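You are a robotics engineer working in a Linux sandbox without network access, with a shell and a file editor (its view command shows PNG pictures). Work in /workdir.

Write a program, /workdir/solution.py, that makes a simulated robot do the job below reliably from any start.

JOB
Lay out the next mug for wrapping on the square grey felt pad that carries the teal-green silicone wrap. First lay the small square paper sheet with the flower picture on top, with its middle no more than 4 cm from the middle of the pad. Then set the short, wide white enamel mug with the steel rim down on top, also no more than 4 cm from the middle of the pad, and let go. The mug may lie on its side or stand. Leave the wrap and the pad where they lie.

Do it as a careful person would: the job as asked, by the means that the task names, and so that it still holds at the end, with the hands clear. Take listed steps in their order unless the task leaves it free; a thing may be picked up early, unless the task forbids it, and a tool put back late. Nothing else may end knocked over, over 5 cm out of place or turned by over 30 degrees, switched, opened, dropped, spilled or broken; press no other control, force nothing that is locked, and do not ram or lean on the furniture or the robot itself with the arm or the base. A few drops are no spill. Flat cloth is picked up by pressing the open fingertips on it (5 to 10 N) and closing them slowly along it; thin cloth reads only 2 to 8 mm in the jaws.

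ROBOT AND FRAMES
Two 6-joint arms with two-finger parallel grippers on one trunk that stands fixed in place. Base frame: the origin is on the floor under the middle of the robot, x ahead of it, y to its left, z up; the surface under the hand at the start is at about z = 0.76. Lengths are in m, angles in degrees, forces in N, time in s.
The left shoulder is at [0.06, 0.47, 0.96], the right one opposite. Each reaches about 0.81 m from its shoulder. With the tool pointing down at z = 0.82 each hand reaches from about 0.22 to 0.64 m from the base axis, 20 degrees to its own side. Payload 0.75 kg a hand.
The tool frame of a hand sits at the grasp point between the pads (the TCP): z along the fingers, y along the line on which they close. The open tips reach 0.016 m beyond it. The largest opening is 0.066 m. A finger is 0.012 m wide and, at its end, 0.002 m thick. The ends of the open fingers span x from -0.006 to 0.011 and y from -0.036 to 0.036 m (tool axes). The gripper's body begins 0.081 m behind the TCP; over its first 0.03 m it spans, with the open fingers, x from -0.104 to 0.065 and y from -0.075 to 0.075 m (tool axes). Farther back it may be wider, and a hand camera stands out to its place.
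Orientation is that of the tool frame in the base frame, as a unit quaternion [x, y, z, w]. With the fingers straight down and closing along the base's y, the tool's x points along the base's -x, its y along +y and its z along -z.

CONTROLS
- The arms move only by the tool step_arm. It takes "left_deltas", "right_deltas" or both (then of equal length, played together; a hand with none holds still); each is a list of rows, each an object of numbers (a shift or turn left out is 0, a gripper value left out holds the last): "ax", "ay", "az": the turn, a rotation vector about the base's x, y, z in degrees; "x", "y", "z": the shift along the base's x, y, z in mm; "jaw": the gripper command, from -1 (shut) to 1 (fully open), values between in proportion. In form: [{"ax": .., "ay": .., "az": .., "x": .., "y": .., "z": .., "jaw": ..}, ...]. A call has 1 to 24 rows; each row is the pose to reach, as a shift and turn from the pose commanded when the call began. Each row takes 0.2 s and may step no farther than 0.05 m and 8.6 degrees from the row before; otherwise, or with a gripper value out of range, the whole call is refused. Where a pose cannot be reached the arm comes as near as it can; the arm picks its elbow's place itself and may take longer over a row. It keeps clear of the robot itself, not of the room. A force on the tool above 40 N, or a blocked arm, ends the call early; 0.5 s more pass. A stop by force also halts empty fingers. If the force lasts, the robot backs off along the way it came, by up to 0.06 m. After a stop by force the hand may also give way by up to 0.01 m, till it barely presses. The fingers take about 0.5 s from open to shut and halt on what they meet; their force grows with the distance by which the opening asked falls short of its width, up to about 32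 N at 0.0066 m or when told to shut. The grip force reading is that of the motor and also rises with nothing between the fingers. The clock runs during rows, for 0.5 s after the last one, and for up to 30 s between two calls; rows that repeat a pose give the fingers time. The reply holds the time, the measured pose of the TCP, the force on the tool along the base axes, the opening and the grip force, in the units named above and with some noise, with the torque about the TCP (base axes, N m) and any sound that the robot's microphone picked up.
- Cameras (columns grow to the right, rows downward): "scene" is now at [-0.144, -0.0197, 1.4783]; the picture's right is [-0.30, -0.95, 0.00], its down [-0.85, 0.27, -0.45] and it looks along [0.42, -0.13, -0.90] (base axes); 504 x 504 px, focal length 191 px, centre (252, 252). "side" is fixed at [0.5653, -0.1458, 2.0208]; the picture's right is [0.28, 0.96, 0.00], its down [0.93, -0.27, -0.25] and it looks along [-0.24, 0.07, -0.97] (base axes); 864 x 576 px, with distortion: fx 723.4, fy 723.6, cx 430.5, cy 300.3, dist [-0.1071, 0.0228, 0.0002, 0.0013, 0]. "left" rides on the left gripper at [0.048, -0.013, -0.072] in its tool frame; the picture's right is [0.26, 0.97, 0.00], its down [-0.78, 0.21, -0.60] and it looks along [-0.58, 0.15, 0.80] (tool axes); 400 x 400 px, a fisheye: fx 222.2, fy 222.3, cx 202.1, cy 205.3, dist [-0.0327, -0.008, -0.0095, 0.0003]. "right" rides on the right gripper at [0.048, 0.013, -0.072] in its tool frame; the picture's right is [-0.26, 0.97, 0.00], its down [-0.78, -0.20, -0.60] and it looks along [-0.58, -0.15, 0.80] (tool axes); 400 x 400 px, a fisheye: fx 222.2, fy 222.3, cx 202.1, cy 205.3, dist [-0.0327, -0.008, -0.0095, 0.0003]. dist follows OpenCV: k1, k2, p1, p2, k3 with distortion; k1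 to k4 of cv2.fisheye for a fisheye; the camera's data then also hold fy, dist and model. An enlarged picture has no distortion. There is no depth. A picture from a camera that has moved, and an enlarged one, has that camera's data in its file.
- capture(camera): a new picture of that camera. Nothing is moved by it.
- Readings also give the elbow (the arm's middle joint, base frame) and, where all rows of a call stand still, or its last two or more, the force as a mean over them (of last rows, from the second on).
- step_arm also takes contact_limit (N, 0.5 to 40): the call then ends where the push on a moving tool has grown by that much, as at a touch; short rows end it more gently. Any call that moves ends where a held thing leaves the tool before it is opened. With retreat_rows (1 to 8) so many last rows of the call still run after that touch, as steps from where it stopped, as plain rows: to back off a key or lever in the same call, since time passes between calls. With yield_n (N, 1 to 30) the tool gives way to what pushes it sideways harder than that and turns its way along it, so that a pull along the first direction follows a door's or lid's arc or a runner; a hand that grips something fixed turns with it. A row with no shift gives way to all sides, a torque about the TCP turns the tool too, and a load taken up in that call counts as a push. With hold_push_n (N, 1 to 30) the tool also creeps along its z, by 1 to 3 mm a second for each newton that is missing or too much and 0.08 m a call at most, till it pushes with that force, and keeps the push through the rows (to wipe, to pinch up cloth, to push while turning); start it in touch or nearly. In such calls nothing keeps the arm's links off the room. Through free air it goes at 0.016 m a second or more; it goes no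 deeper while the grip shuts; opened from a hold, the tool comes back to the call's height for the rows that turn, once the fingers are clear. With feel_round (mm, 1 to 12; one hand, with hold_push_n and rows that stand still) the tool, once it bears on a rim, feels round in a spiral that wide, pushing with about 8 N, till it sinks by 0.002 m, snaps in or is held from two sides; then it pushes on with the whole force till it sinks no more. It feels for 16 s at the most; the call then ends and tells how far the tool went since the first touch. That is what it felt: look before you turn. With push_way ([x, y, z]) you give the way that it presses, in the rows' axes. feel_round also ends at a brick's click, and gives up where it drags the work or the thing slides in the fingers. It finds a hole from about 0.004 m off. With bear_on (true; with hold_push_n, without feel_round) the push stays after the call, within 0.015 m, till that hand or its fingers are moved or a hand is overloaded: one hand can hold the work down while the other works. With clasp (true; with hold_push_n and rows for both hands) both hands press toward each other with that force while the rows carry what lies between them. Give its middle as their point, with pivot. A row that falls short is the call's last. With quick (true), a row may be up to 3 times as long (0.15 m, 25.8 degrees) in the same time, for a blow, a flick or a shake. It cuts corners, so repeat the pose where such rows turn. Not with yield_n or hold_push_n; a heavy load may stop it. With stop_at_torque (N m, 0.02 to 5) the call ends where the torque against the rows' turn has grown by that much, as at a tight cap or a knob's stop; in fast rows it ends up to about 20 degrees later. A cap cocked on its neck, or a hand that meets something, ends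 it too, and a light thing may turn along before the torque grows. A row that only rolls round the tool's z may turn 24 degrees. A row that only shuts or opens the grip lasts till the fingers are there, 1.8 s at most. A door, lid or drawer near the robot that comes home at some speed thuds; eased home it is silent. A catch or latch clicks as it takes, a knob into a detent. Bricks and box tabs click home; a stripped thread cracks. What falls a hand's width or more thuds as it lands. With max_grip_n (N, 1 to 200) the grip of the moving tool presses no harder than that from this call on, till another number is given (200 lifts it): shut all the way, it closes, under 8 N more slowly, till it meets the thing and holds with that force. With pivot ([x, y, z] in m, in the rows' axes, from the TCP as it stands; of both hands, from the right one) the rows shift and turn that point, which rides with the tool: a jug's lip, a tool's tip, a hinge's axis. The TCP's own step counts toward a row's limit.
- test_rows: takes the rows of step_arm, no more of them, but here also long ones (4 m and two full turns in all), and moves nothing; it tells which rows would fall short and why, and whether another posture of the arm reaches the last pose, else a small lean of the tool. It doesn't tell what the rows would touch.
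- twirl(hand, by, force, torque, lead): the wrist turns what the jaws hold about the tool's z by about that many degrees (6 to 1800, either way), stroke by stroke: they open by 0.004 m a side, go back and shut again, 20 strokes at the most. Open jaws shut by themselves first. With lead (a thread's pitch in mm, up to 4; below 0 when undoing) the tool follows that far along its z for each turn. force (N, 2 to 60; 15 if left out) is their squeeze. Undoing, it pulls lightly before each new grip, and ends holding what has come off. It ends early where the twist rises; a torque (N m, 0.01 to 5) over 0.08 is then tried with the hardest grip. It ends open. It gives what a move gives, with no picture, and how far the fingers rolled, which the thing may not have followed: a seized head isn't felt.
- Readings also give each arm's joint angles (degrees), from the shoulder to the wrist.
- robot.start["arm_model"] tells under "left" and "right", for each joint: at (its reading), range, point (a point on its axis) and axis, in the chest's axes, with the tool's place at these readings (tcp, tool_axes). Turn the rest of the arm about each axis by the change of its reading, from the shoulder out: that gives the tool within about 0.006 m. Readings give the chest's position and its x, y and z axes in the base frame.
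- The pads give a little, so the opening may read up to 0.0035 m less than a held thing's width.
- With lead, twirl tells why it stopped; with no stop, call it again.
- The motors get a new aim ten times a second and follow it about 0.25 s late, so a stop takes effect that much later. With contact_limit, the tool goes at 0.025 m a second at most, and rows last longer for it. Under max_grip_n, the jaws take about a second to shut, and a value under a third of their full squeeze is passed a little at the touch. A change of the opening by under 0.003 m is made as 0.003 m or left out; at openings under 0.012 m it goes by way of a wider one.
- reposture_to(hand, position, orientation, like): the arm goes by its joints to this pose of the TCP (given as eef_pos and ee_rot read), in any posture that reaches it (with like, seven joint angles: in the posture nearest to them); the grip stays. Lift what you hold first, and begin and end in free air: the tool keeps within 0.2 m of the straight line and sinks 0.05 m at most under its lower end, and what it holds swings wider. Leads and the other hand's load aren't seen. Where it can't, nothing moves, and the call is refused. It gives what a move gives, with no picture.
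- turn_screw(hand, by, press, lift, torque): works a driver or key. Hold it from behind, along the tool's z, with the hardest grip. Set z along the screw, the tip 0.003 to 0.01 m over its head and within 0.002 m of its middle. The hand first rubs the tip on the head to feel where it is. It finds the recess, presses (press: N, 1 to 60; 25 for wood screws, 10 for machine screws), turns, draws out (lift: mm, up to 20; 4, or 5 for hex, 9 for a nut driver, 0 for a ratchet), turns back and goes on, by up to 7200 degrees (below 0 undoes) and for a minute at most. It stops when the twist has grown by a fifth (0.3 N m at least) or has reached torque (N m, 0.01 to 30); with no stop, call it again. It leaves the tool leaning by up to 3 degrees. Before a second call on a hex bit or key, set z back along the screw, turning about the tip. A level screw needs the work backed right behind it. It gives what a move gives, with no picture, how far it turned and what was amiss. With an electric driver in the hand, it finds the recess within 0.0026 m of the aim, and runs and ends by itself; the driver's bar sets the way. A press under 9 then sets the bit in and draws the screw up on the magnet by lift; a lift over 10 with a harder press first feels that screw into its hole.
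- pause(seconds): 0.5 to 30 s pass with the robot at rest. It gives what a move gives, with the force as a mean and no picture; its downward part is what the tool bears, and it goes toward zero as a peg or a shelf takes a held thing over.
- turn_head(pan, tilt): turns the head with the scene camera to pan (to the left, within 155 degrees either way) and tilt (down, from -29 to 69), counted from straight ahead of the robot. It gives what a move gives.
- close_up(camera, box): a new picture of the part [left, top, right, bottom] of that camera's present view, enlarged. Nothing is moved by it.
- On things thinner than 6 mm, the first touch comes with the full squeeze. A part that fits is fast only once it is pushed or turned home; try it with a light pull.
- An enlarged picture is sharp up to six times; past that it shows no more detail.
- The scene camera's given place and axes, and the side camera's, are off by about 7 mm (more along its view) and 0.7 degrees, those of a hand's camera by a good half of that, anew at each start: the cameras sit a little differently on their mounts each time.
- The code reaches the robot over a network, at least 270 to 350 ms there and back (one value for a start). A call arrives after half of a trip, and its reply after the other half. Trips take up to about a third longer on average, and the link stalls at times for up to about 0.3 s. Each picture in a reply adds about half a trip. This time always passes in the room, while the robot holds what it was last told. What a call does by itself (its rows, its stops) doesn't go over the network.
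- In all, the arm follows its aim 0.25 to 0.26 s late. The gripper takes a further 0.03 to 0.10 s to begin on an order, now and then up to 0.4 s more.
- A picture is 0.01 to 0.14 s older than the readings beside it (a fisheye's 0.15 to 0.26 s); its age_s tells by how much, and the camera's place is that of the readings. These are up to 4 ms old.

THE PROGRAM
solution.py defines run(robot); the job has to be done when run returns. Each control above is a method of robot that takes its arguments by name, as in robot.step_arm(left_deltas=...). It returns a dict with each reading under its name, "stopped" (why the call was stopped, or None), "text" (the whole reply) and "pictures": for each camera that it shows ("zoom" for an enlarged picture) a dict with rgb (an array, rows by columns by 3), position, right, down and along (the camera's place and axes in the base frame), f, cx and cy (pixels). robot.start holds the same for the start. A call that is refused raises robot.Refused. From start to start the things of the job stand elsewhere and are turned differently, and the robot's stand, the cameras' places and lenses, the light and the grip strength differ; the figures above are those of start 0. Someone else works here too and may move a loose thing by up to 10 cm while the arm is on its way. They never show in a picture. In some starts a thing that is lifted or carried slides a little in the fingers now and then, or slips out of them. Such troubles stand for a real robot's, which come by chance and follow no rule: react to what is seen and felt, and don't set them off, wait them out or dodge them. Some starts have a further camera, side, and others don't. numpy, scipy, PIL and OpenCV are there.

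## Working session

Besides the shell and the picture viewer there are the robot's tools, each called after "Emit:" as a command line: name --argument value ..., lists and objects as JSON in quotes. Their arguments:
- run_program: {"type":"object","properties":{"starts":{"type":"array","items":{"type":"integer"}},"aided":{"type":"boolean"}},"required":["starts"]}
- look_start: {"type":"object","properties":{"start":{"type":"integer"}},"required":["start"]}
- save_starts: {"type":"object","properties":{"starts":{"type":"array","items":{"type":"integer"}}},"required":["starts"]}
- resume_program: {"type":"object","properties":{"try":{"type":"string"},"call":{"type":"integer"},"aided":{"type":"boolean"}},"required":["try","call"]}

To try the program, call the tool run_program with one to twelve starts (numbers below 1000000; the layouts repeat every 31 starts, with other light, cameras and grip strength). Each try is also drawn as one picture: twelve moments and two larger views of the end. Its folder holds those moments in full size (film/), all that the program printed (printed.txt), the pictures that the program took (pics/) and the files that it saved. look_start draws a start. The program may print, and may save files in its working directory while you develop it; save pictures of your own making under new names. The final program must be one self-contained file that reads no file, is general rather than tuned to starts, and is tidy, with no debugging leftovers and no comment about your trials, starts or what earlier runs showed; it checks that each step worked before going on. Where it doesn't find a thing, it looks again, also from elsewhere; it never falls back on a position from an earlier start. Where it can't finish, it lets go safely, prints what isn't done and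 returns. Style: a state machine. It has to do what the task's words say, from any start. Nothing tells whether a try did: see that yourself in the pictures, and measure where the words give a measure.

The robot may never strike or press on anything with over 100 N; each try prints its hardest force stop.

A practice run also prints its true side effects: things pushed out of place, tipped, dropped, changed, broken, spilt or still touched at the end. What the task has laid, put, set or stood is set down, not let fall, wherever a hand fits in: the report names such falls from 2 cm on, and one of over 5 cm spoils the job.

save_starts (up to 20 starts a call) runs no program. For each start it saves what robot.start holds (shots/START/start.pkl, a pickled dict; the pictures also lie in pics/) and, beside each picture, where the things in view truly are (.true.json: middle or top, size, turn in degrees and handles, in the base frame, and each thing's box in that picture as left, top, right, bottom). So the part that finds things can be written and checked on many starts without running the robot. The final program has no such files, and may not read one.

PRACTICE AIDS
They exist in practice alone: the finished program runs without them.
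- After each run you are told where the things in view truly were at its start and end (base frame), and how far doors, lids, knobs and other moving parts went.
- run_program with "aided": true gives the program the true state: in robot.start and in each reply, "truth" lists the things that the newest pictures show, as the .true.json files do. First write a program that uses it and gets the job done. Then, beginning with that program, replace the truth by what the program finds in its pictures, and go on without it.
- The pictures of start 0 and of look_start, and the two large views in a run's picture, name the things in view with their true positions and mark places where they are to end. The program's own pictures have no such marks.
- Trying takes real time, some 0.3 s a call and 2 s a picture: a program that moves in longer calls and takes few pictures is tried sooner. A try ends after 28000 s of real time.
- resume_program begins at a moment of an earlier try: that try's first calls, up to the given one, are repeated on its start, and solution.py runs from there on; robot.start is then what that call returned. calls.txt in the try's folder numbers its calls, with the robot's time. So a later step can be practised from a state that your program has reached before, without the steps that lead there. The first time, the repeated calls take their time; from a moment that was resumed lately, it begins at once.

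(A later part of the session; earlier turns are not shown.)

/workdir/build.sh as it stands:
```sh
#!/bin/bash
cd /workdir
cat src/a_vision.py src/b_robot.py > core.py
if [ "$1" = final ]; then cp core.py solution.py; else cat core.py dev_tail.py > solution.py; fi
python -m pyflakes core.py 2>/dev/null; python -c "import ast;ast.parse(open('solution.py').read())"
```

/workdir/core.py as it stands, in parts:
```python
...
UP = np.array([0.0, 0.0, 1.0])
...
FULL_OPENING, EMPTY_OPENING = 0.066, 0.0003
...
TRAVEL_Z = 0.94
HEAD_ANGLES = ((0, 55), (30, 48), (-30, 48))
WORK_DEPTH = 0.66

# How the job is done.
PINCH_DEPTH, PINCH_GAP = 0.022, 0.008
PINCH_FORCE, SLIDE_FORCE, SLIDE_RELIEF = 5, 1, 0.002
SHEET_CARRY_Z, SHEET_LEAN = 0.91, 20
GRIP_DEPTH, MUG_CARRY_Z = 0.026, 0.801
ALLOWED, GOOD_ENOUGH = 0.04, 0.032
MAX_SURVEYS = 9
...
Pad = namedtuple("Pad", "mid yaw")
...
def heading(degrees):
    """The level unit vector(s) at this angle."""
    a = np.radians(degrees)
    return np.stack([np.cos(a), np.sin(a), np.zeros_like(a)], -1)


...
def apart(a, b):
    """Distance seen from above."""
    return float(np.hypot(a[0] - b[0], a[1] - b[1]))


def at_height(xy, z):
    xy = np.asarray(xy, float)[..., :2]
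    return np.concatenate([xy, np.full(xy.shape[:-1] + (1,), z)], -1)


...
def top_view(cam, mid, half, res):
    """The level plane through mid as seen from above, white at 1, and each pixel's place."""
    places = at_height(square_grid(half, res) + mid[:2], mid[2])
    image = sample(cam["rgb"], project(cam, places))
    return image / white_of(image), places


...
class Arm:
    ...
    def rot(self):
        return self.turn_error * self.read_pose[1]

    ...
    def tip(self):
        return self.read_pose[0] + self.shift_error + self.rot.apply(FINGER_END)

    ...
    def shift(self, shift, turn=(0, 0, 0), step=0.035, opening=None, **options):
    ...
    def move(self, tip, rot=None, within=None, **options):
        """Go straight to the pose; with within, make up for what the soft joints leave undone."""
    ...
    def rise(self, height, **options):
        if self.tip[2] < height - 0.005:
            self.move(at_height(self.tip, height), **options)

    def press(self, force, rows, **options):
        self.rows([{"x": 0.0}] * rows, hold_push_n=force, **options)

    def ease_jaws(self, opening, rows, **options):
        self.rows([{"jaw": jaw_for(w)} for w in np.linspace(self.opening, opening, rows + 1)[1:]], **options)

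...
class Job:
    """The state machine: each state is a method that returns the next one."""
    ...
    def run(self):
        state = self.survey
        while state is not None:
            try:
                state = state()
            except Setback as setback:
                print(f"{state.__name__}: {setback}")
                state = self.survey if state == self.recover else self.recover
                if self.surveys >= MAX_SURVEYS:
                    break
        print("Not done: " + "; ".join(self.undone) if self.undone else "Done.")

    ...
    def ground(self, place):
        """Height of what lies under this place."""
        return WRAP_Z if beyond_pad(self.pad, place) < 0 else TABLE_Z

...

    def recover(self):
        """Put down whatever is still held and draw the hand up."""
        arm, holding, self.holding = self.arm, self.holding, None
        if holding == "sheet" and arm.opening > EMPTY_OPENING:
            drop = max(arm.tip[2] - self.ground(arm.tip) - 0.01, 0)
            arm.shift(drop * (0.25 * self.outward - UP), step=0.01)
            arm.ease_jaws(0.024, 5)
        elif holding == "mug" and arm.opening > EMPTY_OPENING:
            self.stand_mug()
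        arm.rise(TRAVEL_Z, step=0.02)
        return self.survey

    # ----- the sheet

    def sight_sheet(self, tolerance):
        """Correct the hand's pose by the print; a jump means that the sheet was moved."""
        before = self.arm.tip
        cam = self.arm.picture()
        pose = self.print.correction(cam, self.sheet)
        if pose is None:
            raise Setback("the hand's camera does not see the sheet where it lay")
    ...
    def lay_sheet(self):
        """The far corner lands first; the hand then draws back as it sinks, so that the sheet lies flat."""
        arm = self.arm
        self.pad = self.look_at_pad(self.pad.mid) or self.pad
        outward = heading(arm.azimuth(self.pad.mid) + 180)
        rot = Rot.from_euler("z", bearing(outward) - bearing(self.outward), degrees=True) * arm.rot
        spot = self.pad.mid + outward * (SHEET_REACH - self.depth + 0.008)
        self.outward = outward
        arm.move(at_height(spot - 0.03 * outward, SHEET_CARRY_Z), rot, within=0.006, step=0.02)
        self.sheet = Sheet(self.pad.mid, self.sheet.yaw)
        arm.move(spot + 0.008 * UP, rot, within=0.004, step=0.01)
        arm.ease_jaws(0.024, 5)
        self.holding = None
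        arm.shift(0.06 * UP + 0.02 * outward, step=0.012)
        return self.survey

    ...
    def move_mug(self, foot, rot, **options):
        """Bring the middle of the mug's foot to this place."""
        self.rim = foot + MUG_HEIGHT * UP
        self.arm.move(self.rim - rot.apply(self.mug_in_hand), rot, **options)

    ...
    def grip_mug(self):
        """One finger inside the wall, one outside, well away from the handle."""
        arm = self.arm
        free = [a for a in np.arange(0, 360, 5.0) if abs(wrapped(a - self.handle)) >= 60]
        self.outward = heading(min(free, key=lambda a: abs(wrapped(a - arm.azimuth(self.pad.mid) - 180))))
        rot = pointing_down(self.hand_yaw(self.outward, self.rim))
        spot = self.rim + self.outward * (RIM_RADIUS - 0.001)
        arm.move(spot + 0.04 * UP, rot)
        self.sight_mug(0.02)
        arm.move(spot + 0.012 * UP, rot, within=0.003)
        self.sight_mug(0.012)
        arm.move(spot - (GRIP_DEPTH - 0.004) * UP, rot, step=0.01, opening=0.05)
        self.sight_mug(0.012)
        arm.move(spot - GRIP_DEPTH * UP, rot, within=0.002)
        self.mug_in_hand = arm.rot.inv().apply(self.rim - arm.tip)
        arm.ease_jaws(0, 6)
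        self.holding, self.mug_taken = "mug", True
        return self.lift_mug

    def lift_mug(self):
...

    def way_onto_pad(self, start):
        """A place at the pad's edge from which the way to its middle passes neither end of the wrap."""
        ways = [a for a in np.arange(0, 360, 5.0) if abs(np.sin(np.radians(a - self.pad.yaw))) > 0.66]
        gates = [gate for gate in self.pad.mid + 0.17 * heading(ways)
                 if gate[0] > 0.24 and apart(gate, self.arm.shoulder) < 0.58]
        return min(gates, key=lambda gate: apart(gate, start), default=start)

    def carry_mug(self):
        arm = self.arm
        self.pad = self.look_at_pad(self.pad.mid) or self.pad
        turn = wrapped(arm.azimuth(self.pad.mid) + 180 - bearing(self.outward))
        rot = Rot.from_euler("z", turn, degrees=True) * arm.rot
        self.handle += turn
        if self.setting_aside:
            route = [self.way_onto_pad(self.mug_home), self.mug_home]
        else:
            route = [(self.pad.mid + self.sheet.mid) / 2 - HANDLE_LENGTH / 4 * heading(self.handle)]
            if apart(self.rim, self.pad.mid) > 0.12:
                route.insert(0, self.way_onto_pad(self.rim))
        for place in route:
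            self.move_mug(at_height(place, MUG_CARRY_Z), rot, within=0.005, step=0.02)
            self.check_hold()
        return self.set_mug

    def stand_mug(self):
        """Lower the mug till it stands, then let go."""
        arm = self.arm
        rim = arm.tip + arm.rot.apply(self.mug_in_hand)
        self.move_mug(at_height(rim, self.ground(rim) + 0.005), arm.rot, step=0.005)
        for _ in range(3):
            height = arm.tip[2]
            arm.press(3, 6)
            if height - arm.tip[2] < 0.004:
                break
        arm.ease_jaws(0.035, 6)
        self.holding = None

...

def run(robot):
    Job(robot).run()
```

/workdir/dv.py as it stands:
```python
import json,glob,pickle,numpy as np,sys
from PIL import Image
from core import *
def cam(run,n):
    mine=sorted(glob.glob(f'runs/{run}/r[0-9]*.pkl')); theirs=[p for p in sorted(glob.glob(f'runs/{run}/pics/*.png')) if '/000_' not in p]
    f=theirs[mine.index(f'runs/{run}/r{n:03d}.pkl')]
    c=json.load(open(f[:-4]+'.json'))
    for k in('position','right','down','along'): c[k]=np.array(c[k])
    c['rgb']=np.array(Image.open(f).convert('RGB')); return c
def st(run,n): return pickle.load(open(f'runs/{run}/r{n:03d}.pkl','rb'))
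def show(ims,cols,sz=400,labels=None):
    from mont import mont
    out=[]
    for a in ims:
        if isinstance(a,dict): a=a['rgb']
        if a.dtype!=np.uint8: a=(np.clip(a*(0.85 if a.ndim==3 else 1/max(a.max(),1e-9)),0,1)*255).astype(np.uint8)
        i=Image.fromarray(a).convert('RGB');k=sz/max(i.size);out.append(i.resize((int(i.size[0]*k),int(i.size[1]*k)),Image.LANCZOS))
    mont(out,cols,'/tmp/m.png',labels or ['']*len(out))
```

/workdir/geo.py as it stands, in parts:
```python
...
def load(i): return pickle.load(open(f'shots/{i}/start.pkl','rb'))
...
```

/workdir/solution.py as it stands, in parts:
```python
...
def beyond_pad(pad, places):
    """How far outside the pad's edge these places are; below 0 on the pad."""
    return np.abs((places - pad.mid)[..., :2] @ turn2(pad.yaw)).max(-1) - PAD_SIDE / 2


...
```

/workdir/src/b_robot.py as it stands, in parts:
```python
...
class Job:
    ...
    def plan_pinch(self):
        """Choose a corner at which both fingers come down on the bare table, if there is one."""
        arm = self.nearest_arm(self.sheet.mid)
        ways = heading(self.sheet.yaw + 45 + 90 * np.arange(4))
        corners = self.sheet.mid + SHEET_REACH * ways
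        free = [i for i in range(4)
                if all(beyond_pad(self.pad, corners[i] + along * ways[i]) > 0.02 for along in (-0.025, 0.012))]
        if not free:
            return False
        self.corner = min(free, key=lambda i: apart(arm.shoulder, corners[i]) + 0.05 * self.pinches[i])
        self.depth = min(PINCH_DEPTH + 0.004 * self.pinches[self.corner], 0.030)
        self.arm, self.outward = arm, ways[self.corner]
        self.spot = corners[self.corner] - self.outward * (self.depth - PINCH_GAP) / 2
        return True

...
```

```bash
cd /workdir && sed -n '/grip_mug -> lift/,$p' runs/026_start29/log.txt | grep -vE "fingers_offset|flower" | cut -c1-190 | head -44
```

```text
* grip_mug -> lift_mug 22.2s 
  60 t81.3 right n5 {'x': 1.0, 'y': -0.5, 'z': 42.7}  -> [0.3069, -0.3689, 0.858] F [-0.6, 0.7, -11.8] op 0.0022 32.6  
  61 t82.5 right n2 {'x': 4.6, 'y': 3.6, 'z': 10.2, 'ax': 0.7, 'ay': -1.9, 'az': 0.2}  -> [0.3116, -0.3663, 0.8683] F [0.2, -1.5, -11.4] op 0.0022 32.9  
  62 t82.5 capture right S [0.354, -0.043, 0.775] [15, 15, 15, 13] 1.0 M [0.32, -0.333, 0.841] 169.0 2 P [0.367, -0.043, 0.766]
* rim_from_hand -> [0.3327, -0.3325, 0.8797] 0.1s 
* check_hold -> None 1.7s [-0.0033, 0.0416, -0.0246]
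* lift_mug -> carry_mug 9.6s 
  63 t82.5 close_up scene S [0.354, -0.043, 0.775] [15, 15, 15, 13] 1.0 M [0.32, -0.333, 0.841] 169.0 2 P [0.367, -0.043, 0.766]
* find_pad -> ([0.368, -0.044, 0.776], 96.0000) 0.5s 
  64 t87.5 right n10 {'x': -78.5, 'y': 165.6, 'z': 2.2, 'az': -0.9}  -> [0.2361, -0.2008, 0.8782] F [1.0, 3.1, 1.5] op 0.0 25.2 stopped in row 10 (right hand): the held thing left the tool; 
!! carry_mug stopped in row 10 (right hand): the held thing left the tool; the commanded pose is now the measured one
  65 t89.1 right n4 {'z': 78.6}  -> [0.2359, -0.2016, 0.9481] F [-0.7, 1.5, -9.1] op 0.0 25.7  
* recover -> survey 3.7s 
  66 t90.1 right n1 {'z': 7.0}  -> [0.2364, -0.2011, 0.9554] F [0.4, 0.7, -8.9] op 0.0 26.0  
  67 t92.9 right n10 {'x': 88.1, 'y': -318.9, 'z': 59.6, 'ax': 0.6, 'ay': 1.3, 'az': 35.4, 'jaw': 1.0}  -> [0.3227, -0.5128, 1.0255] F [-9.0, 2.4, -7.2] op 0.0659 0.0  
  68 t92.9 close_up scene S [0.354, -0.043, 0.775] [15, 15, 15, 13] 1.0 M [0.248, -0.203, 0.806] 165.0 13 P [0.367, -0.043, 0.766]
* find_pad -> ([0.372, -0.042, 0.776], 96.0000) 0.5s 
  69 t92.9 close_up scene S [0.354, -0.043, 0.775] [15, 15, 15, 13] 1.0 M [0.248, -0.203, 0.806] 165.0 13 P [0.367, -0.043, 0.766]
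* look_at_mug -> [0.2646, -0.22, 0.837] 1.9s 
  70 t92.9 close_up scene S [0.354, -0.043, 0.775] [15, 15, 15, 13] 1.0 M [0.248, -0.203, 0.806] 165.0 13 P [0.367, -0.043, 0.766]
* find -> ([0.354, -0.044, 0.777], -17.0000) 0.1s 
* survey -> approach_mug 11.8s 
  71 t92.9 capture right S [0.354, -0.043, 0.775] [15, 15, 15, 13] 1.0 M [0.248, -0.203, 0.806] 165.0 13 P [0.367, -0.043, 0.766]
  72 t98.2 right n9 {'x': -23.6, 'y': 292.8, 'z': -113.5, 'ax': -1.9, 'ay': -0.5, 'az': 0.1, 'jaw': 1.0}  -> [0.2995, -0.2286, 0.9117] F [-7.7, -9.4, 0.5] op 0.0659 0.1  
  73 t98.2 capture right S [0.354, -0.043, 0.775] [15, 15, 15, 13] 1.0 M [0.248, -0.203, 0.806] 165.0 13 P [0.367, -0.043, 0.766]
* rim_from_hand -> [0.2643, -0.2131, 0.8422] 0.1s 
* sight_mug -> (cam, [0.2643, -0.2131, 0.8422]) 1.4s tip [0.2946, -0.2377, 0.894] err [-0.0003, -0.009, -0.0027] [0.0, 0.0, 0.0]
* handle_scores -> 168.0 11.0
* approach_mug -> grip_mug 6.8s 
  74 t100.8 right n6 {'x': -54.5, 'y': -18.6, 'z': -17.0, 'ax': 0.3, 'ay': -0.6, 'az': -35.2}  -> [0.2478, -0.244, 0.8911] F [9.6, 9.4, -1.3] op 0.0659 0.1  
  75 t100.8 capture right S [0.354, -0.043, 0.775] [15, 15, 15, 13] 1.0 M [0.248, -0.203, 0.806] 165.0 13 P [0.367, -0.043, 0.766]
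* rim_from_hand -> [0.2618, -0.208, 0.8438] 0.1s 
* sight_mug -> (cam, [0.2618, -0.208, 0.8438]) 1.0s tip [0.2451, -0.255, 0.8718] err [0.0011, -0.0133, -0.0043] [0.0, 0.0, 0.0]
  76 t102.5 right n1 {'x': -4.1, 'y': 1.1, 'z': -22.8, 'ax': 1.2, 'ay': -0.1, 'az': -0.3}  -> [0.2447, -0.2425, 0.8763] F [2.1, 0.1, 6.0] op 0.0659 0.1  
  77 t103.4 right n1 {'x': -1.0, 'y': -0.4, 'z': -8.0, 'ax': -0.9, 'ay': 1.1, 'az': 0.2}  -> [0.2421, -0.2429, 0.8674] F [-0.3, 0.2, 6.4] op 0.0659 0.1  
  78 t103.4 capture right S [0.354, -0.043, 0.775] [15, 15, 15, 13] 1.0 M [0.248, -0.203, 0.806] 165.0 13 P [0.367, -0.043, 0.766]
* rim_from_hand -> [0.2603, -0.2059, 0.8458] 0.1s 
* sight_mug -> (cam, [0.2603, -0.2059, 0.8458]) 1.5s tip [0.2409, -0.2556, 0.8459] err [0.0024, -0.0153, -0.0065] [0.0, 0.0, 0.0]
  79 t105.6 right n4 {'x': 0.2, 'y': 2.0, 'z': -30.9, 'ax': -0.1, 'az': 0.2, 'jaw': 0.5}  -> [0.2436, -0.2405, 0.8368] F [1.4, 2.0, 6.3] op 0.0499 0.1  
  80 t105.6 capture right S [0.354, -0.043, 0.775] [15, 15, 15, 13] 1.0 M [0.248, -0.203, 0.806] 165.0 13 P [0.367, -0.043, 0.766]
* rim_from_hand -> [0.2598, -0.2033, 0.8456] 0.1s 
* sight_mug -> (cam, [0.2598, -0.2033, 0.8456]) 1.2s tip [0.2428, -0.2558, 0.8154] err [0.003, -0.0179, -0.0064] [0.0, 0.0, 0.0]
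  81 t107.2 right n1 {'x': -1.8, 'y': 2.2, 'z': -4.4, 'ax': 0.1, 'ay': -0.1, 'az': 0.3}  -> [0.241, -0.239, 0.8322] F [2.4, 1.3, 6.1] op 0.0499 0.1  
  82 t109.6 right n6 {'jaw': -1.0}  -> [0.2414, -0.2395, 0.8321] F [-1.8, -4.2, 8.9] op 0.0046 33.0  
```

```bash
cd /workdir && python - <<'E'
from dv import *
r='026_start29'
c=cam(r,68); im,pl=top_view(c,np.array([0.3,-0.12,0.76]),0.22,0.001)
show([c,cam(r,69),cam(r,73),cam(r,75)],4,380)
print(st(r,68)[1]['enamel mug'])
E
```

```text
{'name': 'enamel mug', 'centre': [0.248, -0.203, 0.806], 'size': [0.112, 0.083, 0.078], 'yaw': 165.0, 'tilt': 13, 'foot_top_z': [0.757, 0.856]}
```

View /tmp/m.png

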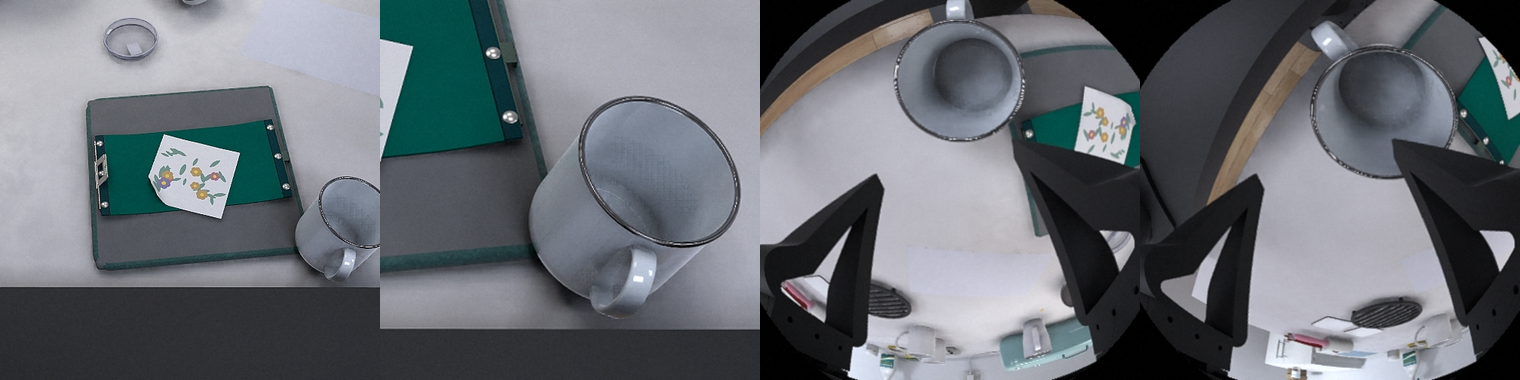

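```bash
cd /workdir && for s in 30 29 33 39; do echo == $s; sed -n '/lift_sheet ->/,/survey -> /p' runs/026_start$s/log.txt | grep -E "^  " | cut -c1-175 | head -11; done; grep -h "sight_sheet" runs/026_start30/log.txt | cut -c1-170
```

```text
== 30
  24 t29.6 close_up scene S [0.435, 0.23, 0.87] [110, 54, 108, 149] 0.69 M [0.328, -0.326, 0.799] -62.0 0 P [0.387, -0.007, 0.766]
  25 t34.4 left n12 {'x': -25.7, 'y': -237.2, 'z': -5.0, 'az': -14.9}  -> [0.3759, 0.028, 0.9283] F [-10.9, 16.1, -2.4] op 0.0013 33.1  
  26 t35.4 left n1 {'x': 2.6, 'y': -3.2, 'z': -5.6, 'ax': 0.4, 'az': -0.3}  -> [0.378, 0.0243, 0.9224] F [-12.8, 16.6, -1.9] op 0.0013 32.9  
  27 t38.9 left n13 {'x': -16.0, 'y': 25.6, 'z': -125.7, 'ax': 0.1}  -> [0.3632, 0.046, 0.8039] F [2.7, -4.0, 5.8] op 0.0013 32.8  
  28 t40.0 left n1 {'x': -1.2, 'y': 3.9, 'z': -7.2, 'ax': 0.6, 'ay': 0.3, 'az': 0.2}  -> [0.3615, 0.05, 0.7959] F [2.5, -4.2, 5.6] op 0.0013 33.1  
  29 t41.8 left n5 {'jaw': -0.3}  -> [0.3632, 0.0492, 0.7965] F [-1.3, 0.5, 5.8] op 0.0232 0.1  
  30 t43.8 left n6 {'x': -11.0, 'y': 16.7, 'z': 60.0}  -> [0.3503, 0.0686, 0.8379] F [10.0, -15.0, -6.9] op 0.0238 0.0  
  31 t45.4 left n4 {'z': 115.9}  -> [0.35, 0.0696, 0.9474] F [0.2, 1.2, -8.1] op 0.0238 0.0  
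  32 t49.1 left n14 {'x': -25.5, 'y': 450.4, 'z': 67.6, 'ax': 20.3, 'ay': 3.4, 'az': -36.2, 'jaw': 1.0}  -> [0.3265, 0.5142, 1.033] F [-5.3, -2.0, -8.7] op 0.066 0.0  
  33 t49.1 close_up scene S [0.384, 0.003, 0.775] [16, 15, 16, 17] 1.0 M [0.328, -0.326, 0.799] -62.0 0 P [0.384, -0.003, 0.766]
  34 t49.1 close_up scene S [0.384, 0.003, 0.775] [16, 15, 16, 17] 1.0 M [0.328, -0.326, 0.799] -62.0 0 P [0.384, -0.003, 0.766]
== 29
  24 t31.0 close_up scene S [0.388, 0.169, 0.892] [140, 96, 127, 153] 0.89 M [0.321, -0.249, 0.799] 171.0 0 P [0.368, -0.044, 0.766]
  25 t35.9 left n12 {'x': 0.4, 'y': -221.0, 'z': -6.8, 'az': -17.2}  -> [0.3564, -0.0089, 0.9264] F [-8.9, 13.9, -1.4] op 0.0014 33.0  
  26 t39.5 left n14 {'x': -15.8, 'y': 21.5, 'z': -127.6, 'ax': -0.3, 'ay': -0.3, 'az': -0.6}  -> [0.341, 0.0115, 0.8084] F [2.2, -2.6, 6.2] op 0.0014 32.8  
  27 t40.5 left n1 {'x': -0.4, 'y': 1.1, 'z': -9.6, 'ax': 0.5, 'ay': 0.4, 'az': -0.1}  -> [0.3393, 0.0112, 0.7978] F [1.3, -2.4, 4.8] op 0.0014 32.7  
  28 t42.5 left n5 {'jaw': -0.3}  -> [0.339, 0.0111, 0.7971] F [-3.3, 3.4, 3.6] op 0.0233 0.0  
  29 t44.5 left n6 {'x': -10.2, 'y': 17.2, 'z': 60.0}  -> [0.3279, 0.0287, 0.8385] F [8.2, -14.1, -6.4] op 0.0238 0.0  
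  30 t46.1 left n4 {'z': 115.1}  -> [0.329, 0.0312, 0.9483] F [0.2, 1.5, -8.5] op 0.0238 0.1  
  31 t49.9 left n15 {'x': -4.5, 'y': 488.8, 'z': 66.7, 'ax': 19.4, 'ay': -0.6, 'az': -36.9, 'jaw': 1.0}  -> [0.3244, 0.5127, 1.0331] F [-1.5, -1.1, -7.0] op 0.0657 0.0  
  32 t49.9 close_up scene S [0.354, -0.043, 0.775] [15, 15, 15, 13] 1.0 M [0.321, -0.249, 0.799] 171.0 0 P [0.367, -0.043, 0.766]
  33 t49.9 close_up scene S [0.354, -0.043, 0.775] [15, 15, 15, 13] 1.0 M [0.321, -0.249, 0.799] 171.0 0 P [0.367, -0.043, 0.766]
  34 t49.9 close_up scene S [0.354, -0.043, 0.775] [15, 15, 15, 13] 1.0 M [0.321, -0.249, 0.799] 171.0 0 P [0.367, -0.043, 0.766]
== 33
  24 t31.8 close_up scene S [0.385, 0.174, 0.885] [118, 79, 131, 151] 0.8 M [0.288, -0.385, 0.799] -41.0 0 P [0.38, -0.089, 0.766]
  25 t37.0 left n14 {'x': 9.1, 'y': -268.9, 'z': -4.6, 'az': -19.0}  -> [0.3644, -0.0585, 0.929] F [-10.8, 20.6, -3.2] op 0.0013 32.7  
  26 t40.8 left n14 {'x': -14.7, 'y': 22.7, 'z': -130.7, 'ax': 1.0, 'ay': 0.4, 'az': -0.2}  -> [0.3502, -0.0371, 0.8035] F [2.3, -3.1, 5.8] op 0.0013 32.8  
  27 t41.8 left n1 {'x': -0.5, 'y': 1.3, 'z': -5.2, 'ax': 0.4, 'ay': 0.1, 'az': 0.2}  -> [0.3496, -0.0354, 0.7965] F [-1.3, 5.2, 4.3] op 0.0013 32.8  
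  28 t44.1 left n5 {'jaw': -0.3}  -> [0.3499, -0.0347, 0.7961] F [-4.7, 9.6, 0.1] op 0.0236 0.1  
  29 t46.1 left n6 {'x': -9.8, 'y': 17.4, 'z': 60.0}  -> [0.339, -0.0166, 0.8354] F [9.6, -16.4, -7.3] op 0.0236 0.1  
  30 t47.8 left n4 {'z': 118.7}  -> [0.3398, -0.0196, 0.9497] F [0.7, 0.3, -7.7] op 0.0236 0.2  
  31 t51.8 left n16 {'x': -15.3, 'y': 539.6, 'z': 65.3, 'ax': 18.6, 'ay': 4.7, 'az': -29.5, 'jaw': 1.0}  -> [0.3241, 0.5161, 1.0406] F [-6.7, -2.3, -8.0] op 0.0659 0.1  
  32 t51.8 close_up scene S [0.37, -0.082, 0.775] [15, 15, 15, 14] 1.0 M [0.288, -0.385, 0.799] -41.0 0 P [0.379, -0.088, 0.766]
  33 t51.8 close_up scene S [0.37, -0.082, 0.775] [15, 15, 15, 14] 1.0 M [0.288, -0.385, 0.799] -41.0 0 P [0.379, -0.088, 0.766]
  34 t51.8 close_up scene S [0.37, -0.082, 0.775] [15, 15, 15, 14] 1.0 M [0.288, -0.385, 0.799] -41.0 0 P [0.379, -0.088, 0.766]
== 39
  24 t30.1 close_up scene S [0.378, 0.177, 0.874] [109, 60, 119, 152] 0.71 M [0.273, -0.361, 0.799] 98.0 0 P [0.348, -0.081, 0.766]
  25 t35.0 left n13 {'x': -10.4, 'y': -259.1, 'z': -4.2, 'az': -20.7}  -> [0.3405, -0.0408, 0.9272] F [-9.5, 19.2, -2.7] op 0.0014 33.3  
  26 t38.6 left n14 {'x': -13.3, 'y': 23.4, 'z': -130.9, 'ax': 0.9, 'ay': 0.3, 'az': -0.6}  -> [0.3284, -0.0202, 0.803] F [1.4, -3.7, 5.7] op 0.0014 33.1  
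  27 t39.6 left n1 {'x': -1.2, 'y': 2.8, 'z': -6.7, 'ax': 0.5, 'ay': 0.2}  -> [0.3269, -0.0175, 0.7952] F [0.4, -3.6, 5.6] op 0.0014 32.8  
  28 t42.0 left n5 {'jaw': -0.3}  -> [0.3275, -0.018, 0.7952] F [3.3, -6.2, 1.1] op 0.0246 0.0  
  29 t44.1 left n6 {'x': -9.3, 'y': 17.7, 'z': 60.0}  -> [0.3155, 0.0034, 0.8333] F [8.8, -16.5, -7.2] op 0.0246 0.1  
  30 t45.6 left n4 {'z': 120.8}  -> [0.3167, 0.002, 0.9487] F [-1.4, -0.4, -8.7] op 0.0246 0.0  
  31 t49.5 left n15 {'x': 7.8, 'y': 518.0, 'z': 66.3, 'ax': 18.4, 'ay': 4.0, 'az': -27.7, 'jaw': 1.0}  -> [0.3237, 0.5145, 1.0411] F [-10.7, -2.3, -7.9] op 0.066 0.0  
  32 t49.5 close_up scene S [0.343, -0.078, 0.775] [16, 15, 15, 18] 1.0 M [0.273, -0.361, 0.799] 98.0 0 P [0.348, -0.081, 0.766]
  33 t49.5 close_up scene S [0.343, -0.078, 0.775] [16, 15, 15, 18] 1.0 M [0.273, -0.361, 0.799] 98.0 0 P [0.348, -0.081, 0.766]
  34 t49.5 close_up scene S [0.343, -0.078, 0.775] [16, 15, 15, 18] 1.0 M [0.273, -0.361, 0.799] 98.0 0 P [0.348, -0.081, 0.766]
* sight_sheet -> None 3.2s tip [0.395, 0.2807, 0.8378] err [-0.0045, -0.011, 0.0037] [3.3, 0.1, -3.4] corner 0.0136 lat -0.0302 roll -3.2
* sight_sheet -> None 2.1s tip [0.3967, 0.2349, 0.7869] err [-0.0083, -0.0135, 0.001] [3.3, -0.8, -3.5] corner 0.0453 lat 0.0028 roll 2.9
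* sight_sheet -> None 2.3s tip [0.3916, 0.2384, 0.7687] err [-0.0093, -0.0137, 0.0016] [3.3, -0.7, -3.3] corner 0.0212 lat 0.0037 roll 1.2
* sight_sheet -> None 3.4s tip [0.3917, 0.2403, 0.764] err [-0.01, -0.0136, 0.0013] [3.1, -0.6, -3.8] corner 0.0203 lat 0.0022 roll 1.3
```

```bash
cd /workdir && cp -r src src_v2 && python - <<'E'
p='src/b_robot.py'; s=open(p).read()
def rep(a,b):
    global s
    assert s.count(a)==1,(s.count(a),a)
    s=s.replace(a,b)
rep('''            except Setback as setback:
                print(f"{state.__name__}: {setback}")''','''            except (Setback, ValueError, cv2.error) as setback:
                print(f"{state.__name__}: {setback}")''')
a=s.index('    def recover(self):'); b=s.index('    # ----- the sheet')
s=s[:a]+'''    def recover(self):
        """Put down whatever is still held and draw the hand up."""
        arm, holding, self.holding = self.arm, self.holding, None
        if holding and arm.opening > EMPTY_OPENING:
            with suppress(Setback):
                if holding == "mug":
                    self.lower_mug()
                else:
                    height = max(arm.tip[2] - self.ground(arm.tip) - LAY_HEIGHT, 0)
                    arm.shift(height * (0.25 * self.outward - UP), step=0.01)
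            arm.ease_jaws(MUG_RELEASE if holding == "mug" else SHEET_RELEASE, 6)
        arm.rise(TRAVEL_Z, step=0.02)
        return self.survey

'''+s[b:]
rep('''        arm.move(spot + 0.008 * UP, rot, within=0.004, step=0.01)
        arm.ease_jaws(0.024, 5)''','''        arm.move(spot + LAY_HEIGHT * UP, rot, within=0.004, step=0.01)
        arm.ease_jaws(SHEET_RELEASE, 5)''')
rep('''        arm.ease_jaws(0, 6)
        self.holding, self.mug_taken = "mug", True
''','''        self.holding, self.mug_taken = "mug", True
        arm.ease_jaws(0, 6)
''')
a=s.index('    def way_onto_pad(self, start):'); b=s.index('    def carry_mug(self):')
s=s[:a]+'''    def way_onto_pad(self, start):
        """A place at the pad's edge from which the way to its middle passes neither end of the wrap."""

        def cost(gate):
            cramped = max(NEAREST_CARRY_X - gate[0], 0)
            stretched = max(apart(gate, self.arm.shoulder) - EASY_REACH, 0)
            return apart(gate, start) + 10 * (cramped + stretched)

        ways = self.pad.yaw + np.r_[np.arange(40, 141, 5.0), np.arange(220, 321, 5.0)]
        return min(self.pad.mid + 0.17 * heading(ways), key=cost)

'''+s[b:]
a=s.index('    def stand_mug(self):'); b=s.index('def run(robot):')
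s=s[:a]+'''    def lower_mug(self):
        """Go down till the mug stands and the hand sinks no more."""
        arm = self.arm
        rim = arm.tip + arm.rot.apply(self.mug_in_hand)
        self.move_mug(at_height(rim, self.ground(rim) + 0.005), arm.rot, step=0.005)
        for _ in range(3):
            height = arm.tip[2]
            arm.press(SET_FORCE, 6)
            if height - arm.tip[2] < 0.004:
                break

    def set_mug(self):
        self.lower_mug()
        self.arm.ease_jaws(MUG_RELEASE, 6)
        self.holding = None
        self.arm.rise(self.rim[2] + 0.04, step=0.012)
        return self.survey


'''+s[b:]
open(p,'w').write(s)
p='src/a_vision.py'; s=open(p).read()
rep('''WORK_DEPTH = 0.66
''','''WORK_DEPTH, EASY_REACH, NEAREST_CARRY_X = 0.66, 0.57, 0.29
''')
rep('''PINCH_FORCE, SLIDE_FORCE, SLIDE_RELIEF = 5, 1, 0.002
SHEET_CARRY_Z, SHEET_LEAN = 0.91, 20
GRIP_DEPTH, MUG_CARRY_Z = 0.026, 0.801
''','''PINCH_FORCE, SLIDE_FORCE, SET_FORCE = 5, 1, 3
SHEET_CARRY_Z, SHEET_LEAN, LAY_HEIGHT, SLIDE_RELIEF = 0.91, 20, 0.011, 0.002
GRIP_DEPTH, MUG_CARRY_Z = 0.026, 0.801
SHEET_RELEASE, MUG_RELEASE = 0.024, 0.035
''')
rep("# How the job is done.","# How the job is done (m, N, degrees).")
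open(p,'w').write(s)
E
./build.sh; awk 'length>110{print FILENAME": "FNR": "length}' src/*.py
python - <<'E'
import glob,json,numpy as np
import core
from core import *
class A: shoulder=np.array([0.06,-0.47,0.96])
for n in range(31):
    f=glob.glob(f'shots/{n}/**/*scene*.true.json',recursive=True)
    if not f: continue
    t=json.load(open(f[0])); t=t.get('things',t) if isinstance(t,dict) else t
    d={x['name']:x for x in t}
    if 'pressing pad' not in d or 'enamel mug' not in d: print(n,'-'); continue
    j=Job.__new__(Job); j.arm=A; p=d['pressing pad']; j.pad=Pad(np.array(p['centre']),p['yaw']); m=np.array(d['enamel mug']['centre'])
    g=j.way_onto_pad(m); print(n,p['centre'][:2],p['yaw'],m[:2],'gate',g[:2].round(3),round(apart(g,A.shoulder),2))
E
```

```text
src/b_robot.py: 333: 111
0 [0.35, -0.013] 14.0 [ 0.294 -0.311] gate [ 0.318 -0.18 ] 0.39
1 [0.351, 0.008] -88.0 [ 0.415 -0.238] gate [ 0.465 -0.118] 0.54
2 [0.38, -0.089] -179.0 [ 0.288 -0.385] gate [ 0.325 -0.25 ] 0.34
3 [0.378, -0.044] -180.0 [ 0.402 -0.345] gate [ 0.393 -0.213] 0.42
4 [0.349, -0.022] 171.0 [ 0.335 -0.235] gate [ 0.337 -0.192] 0.39
5 [0.346, 0.005] -93.0 [ 0.281 -0.234] gate [ 0.448 -0.131] 0.52
6 [0.394, 0.032] -159.0 [ 0.394 -0.197] gate [ 0.397 -0.138] 0.47
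7 [0.32, -0.056] 110.0 [ 0.352 -0.3  ] gate [ 0.467 -0.141] 0.52
8 [0.348, -0.081] 170.0 [ 0.273 -0.361] gate [ 0.304 -0.245] 0.33
9 [0.387, 0.013] 1.0 [ 0.268 -0.225] gate [ 0.305 -0.136] 0.41
10 [0.403, -0.042] -163.0 [ 0.455 -0.368] gate [ 0.424 -0.211] 0.45
11 [0.335, 0.044] 8.0 [ 0.381 -0.334] gate [ 0.359 -0.124] 0.46
12 [0.399, 0.026] -14.0 [ 0.375 -0.217] gate [ 0.387 -0.144] 0.46
13 [0.39, -0.066] 111.0 [ 0.37 -0.3 ] gate [ 0.335 -0.227] 0.37
14 [0.325, -0.003] 8.0 [ 0.271 -0.233] gate [ 0.304 -0.172] 0.39
15 [0.357, -0.037] -90.0 [ 0.427 -0.333] gate [ 0.466 -0.167] 0.51
16 [0.365, -0.028] -98.0 [ 0.309 -0.388] gate [ 0.455 -0.172] 0.49
17 [0.369, 0.031] -100.0 [ 0.252 -0.227] gate [ 0.454 -0.116] 0.53
18 [0.309, -0.033] -87.0 [ 0.347 -0.335] gate [ 0.425 -0.157] 0.48
19 [0.438, -0.029] 177.0 [ 0.41  -0.363] gate [ 0.429 -0.199] 0.46
20 [0.354, -0.068] -4.0 [ 0.393 -0.412] gate [ 0.372 -0.237] 0.39
21 [0.408, -0.035] 153.0 [ 0.4   -0.305] gate [ 0.402 -0.205] 0.43
22 [0.323, 0.024] 87.0 [ 0.321 -0.37 ] gate [ 0.425 -0.112] 0.51
23 [0.368, -0.033] 83.0 [ 0.364 -0.293] gate [ 0.461 -0.176] 0.5
24 [0.359, -0.056] 96.0 [ 0.444 -0.405] gate [ 0.481 -0.174] 0.51
25 [0.417, -0.065] -106.0 [ 0.318 -0.385] gate [ 0.486 -0.22 ] 0.49
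26 [0.404, -0.061] -90.0 [ 0.434 -0.357] gate [ 0.513 -0.191] 0.53
27 [0.36, 0.019] 88.0 [ 0.383 -0.308] gate [ 0.465 -0.115] 0.54
28 [0.435, 0.003] 97.0 [ 0.368 -0.213] gate [ 0.342 -0.14 ] 0.43
29 [0.368, -0.044] 96.0 [ 0.321 -0.249] gate [ 0.49  -0.162] 0.53
30 [0.387, -0.007] 164.0 [ 0.328 -0.326] gate [ 0.355 -0.174] 0.42
```

```bash
cd /workdir && python - <<'E'
p='src/b_robot.py'; s=open(p).read()
def rep(a,b):
    global s
    assert s.count(a)==1,(s.count(a),a)
    s=s.replace(a,b)
rep('''        free = [i for i in range(4)
                if all(beyond_pad(self.pad, corners[i] + along * ways[i]) > 0.02 for along in (-0.025, 0.012))]
''','''        fingers = np.stack([corners - 0.025 * ways, corners + 0.012 * ways])
        free = np.flatnonzero(beyond_pad(self.pad, fingers).min(0) > 0.02).tolist()
''')
open(p,'w').write(s)
E
./build.sh final; awk 'length>110{print FILENAME": "FNR": "length}' solution.py; wc -l solution.py; grep -n "open(\|truth\|pickle" solution.py
```

```text
1021 solution.py
```

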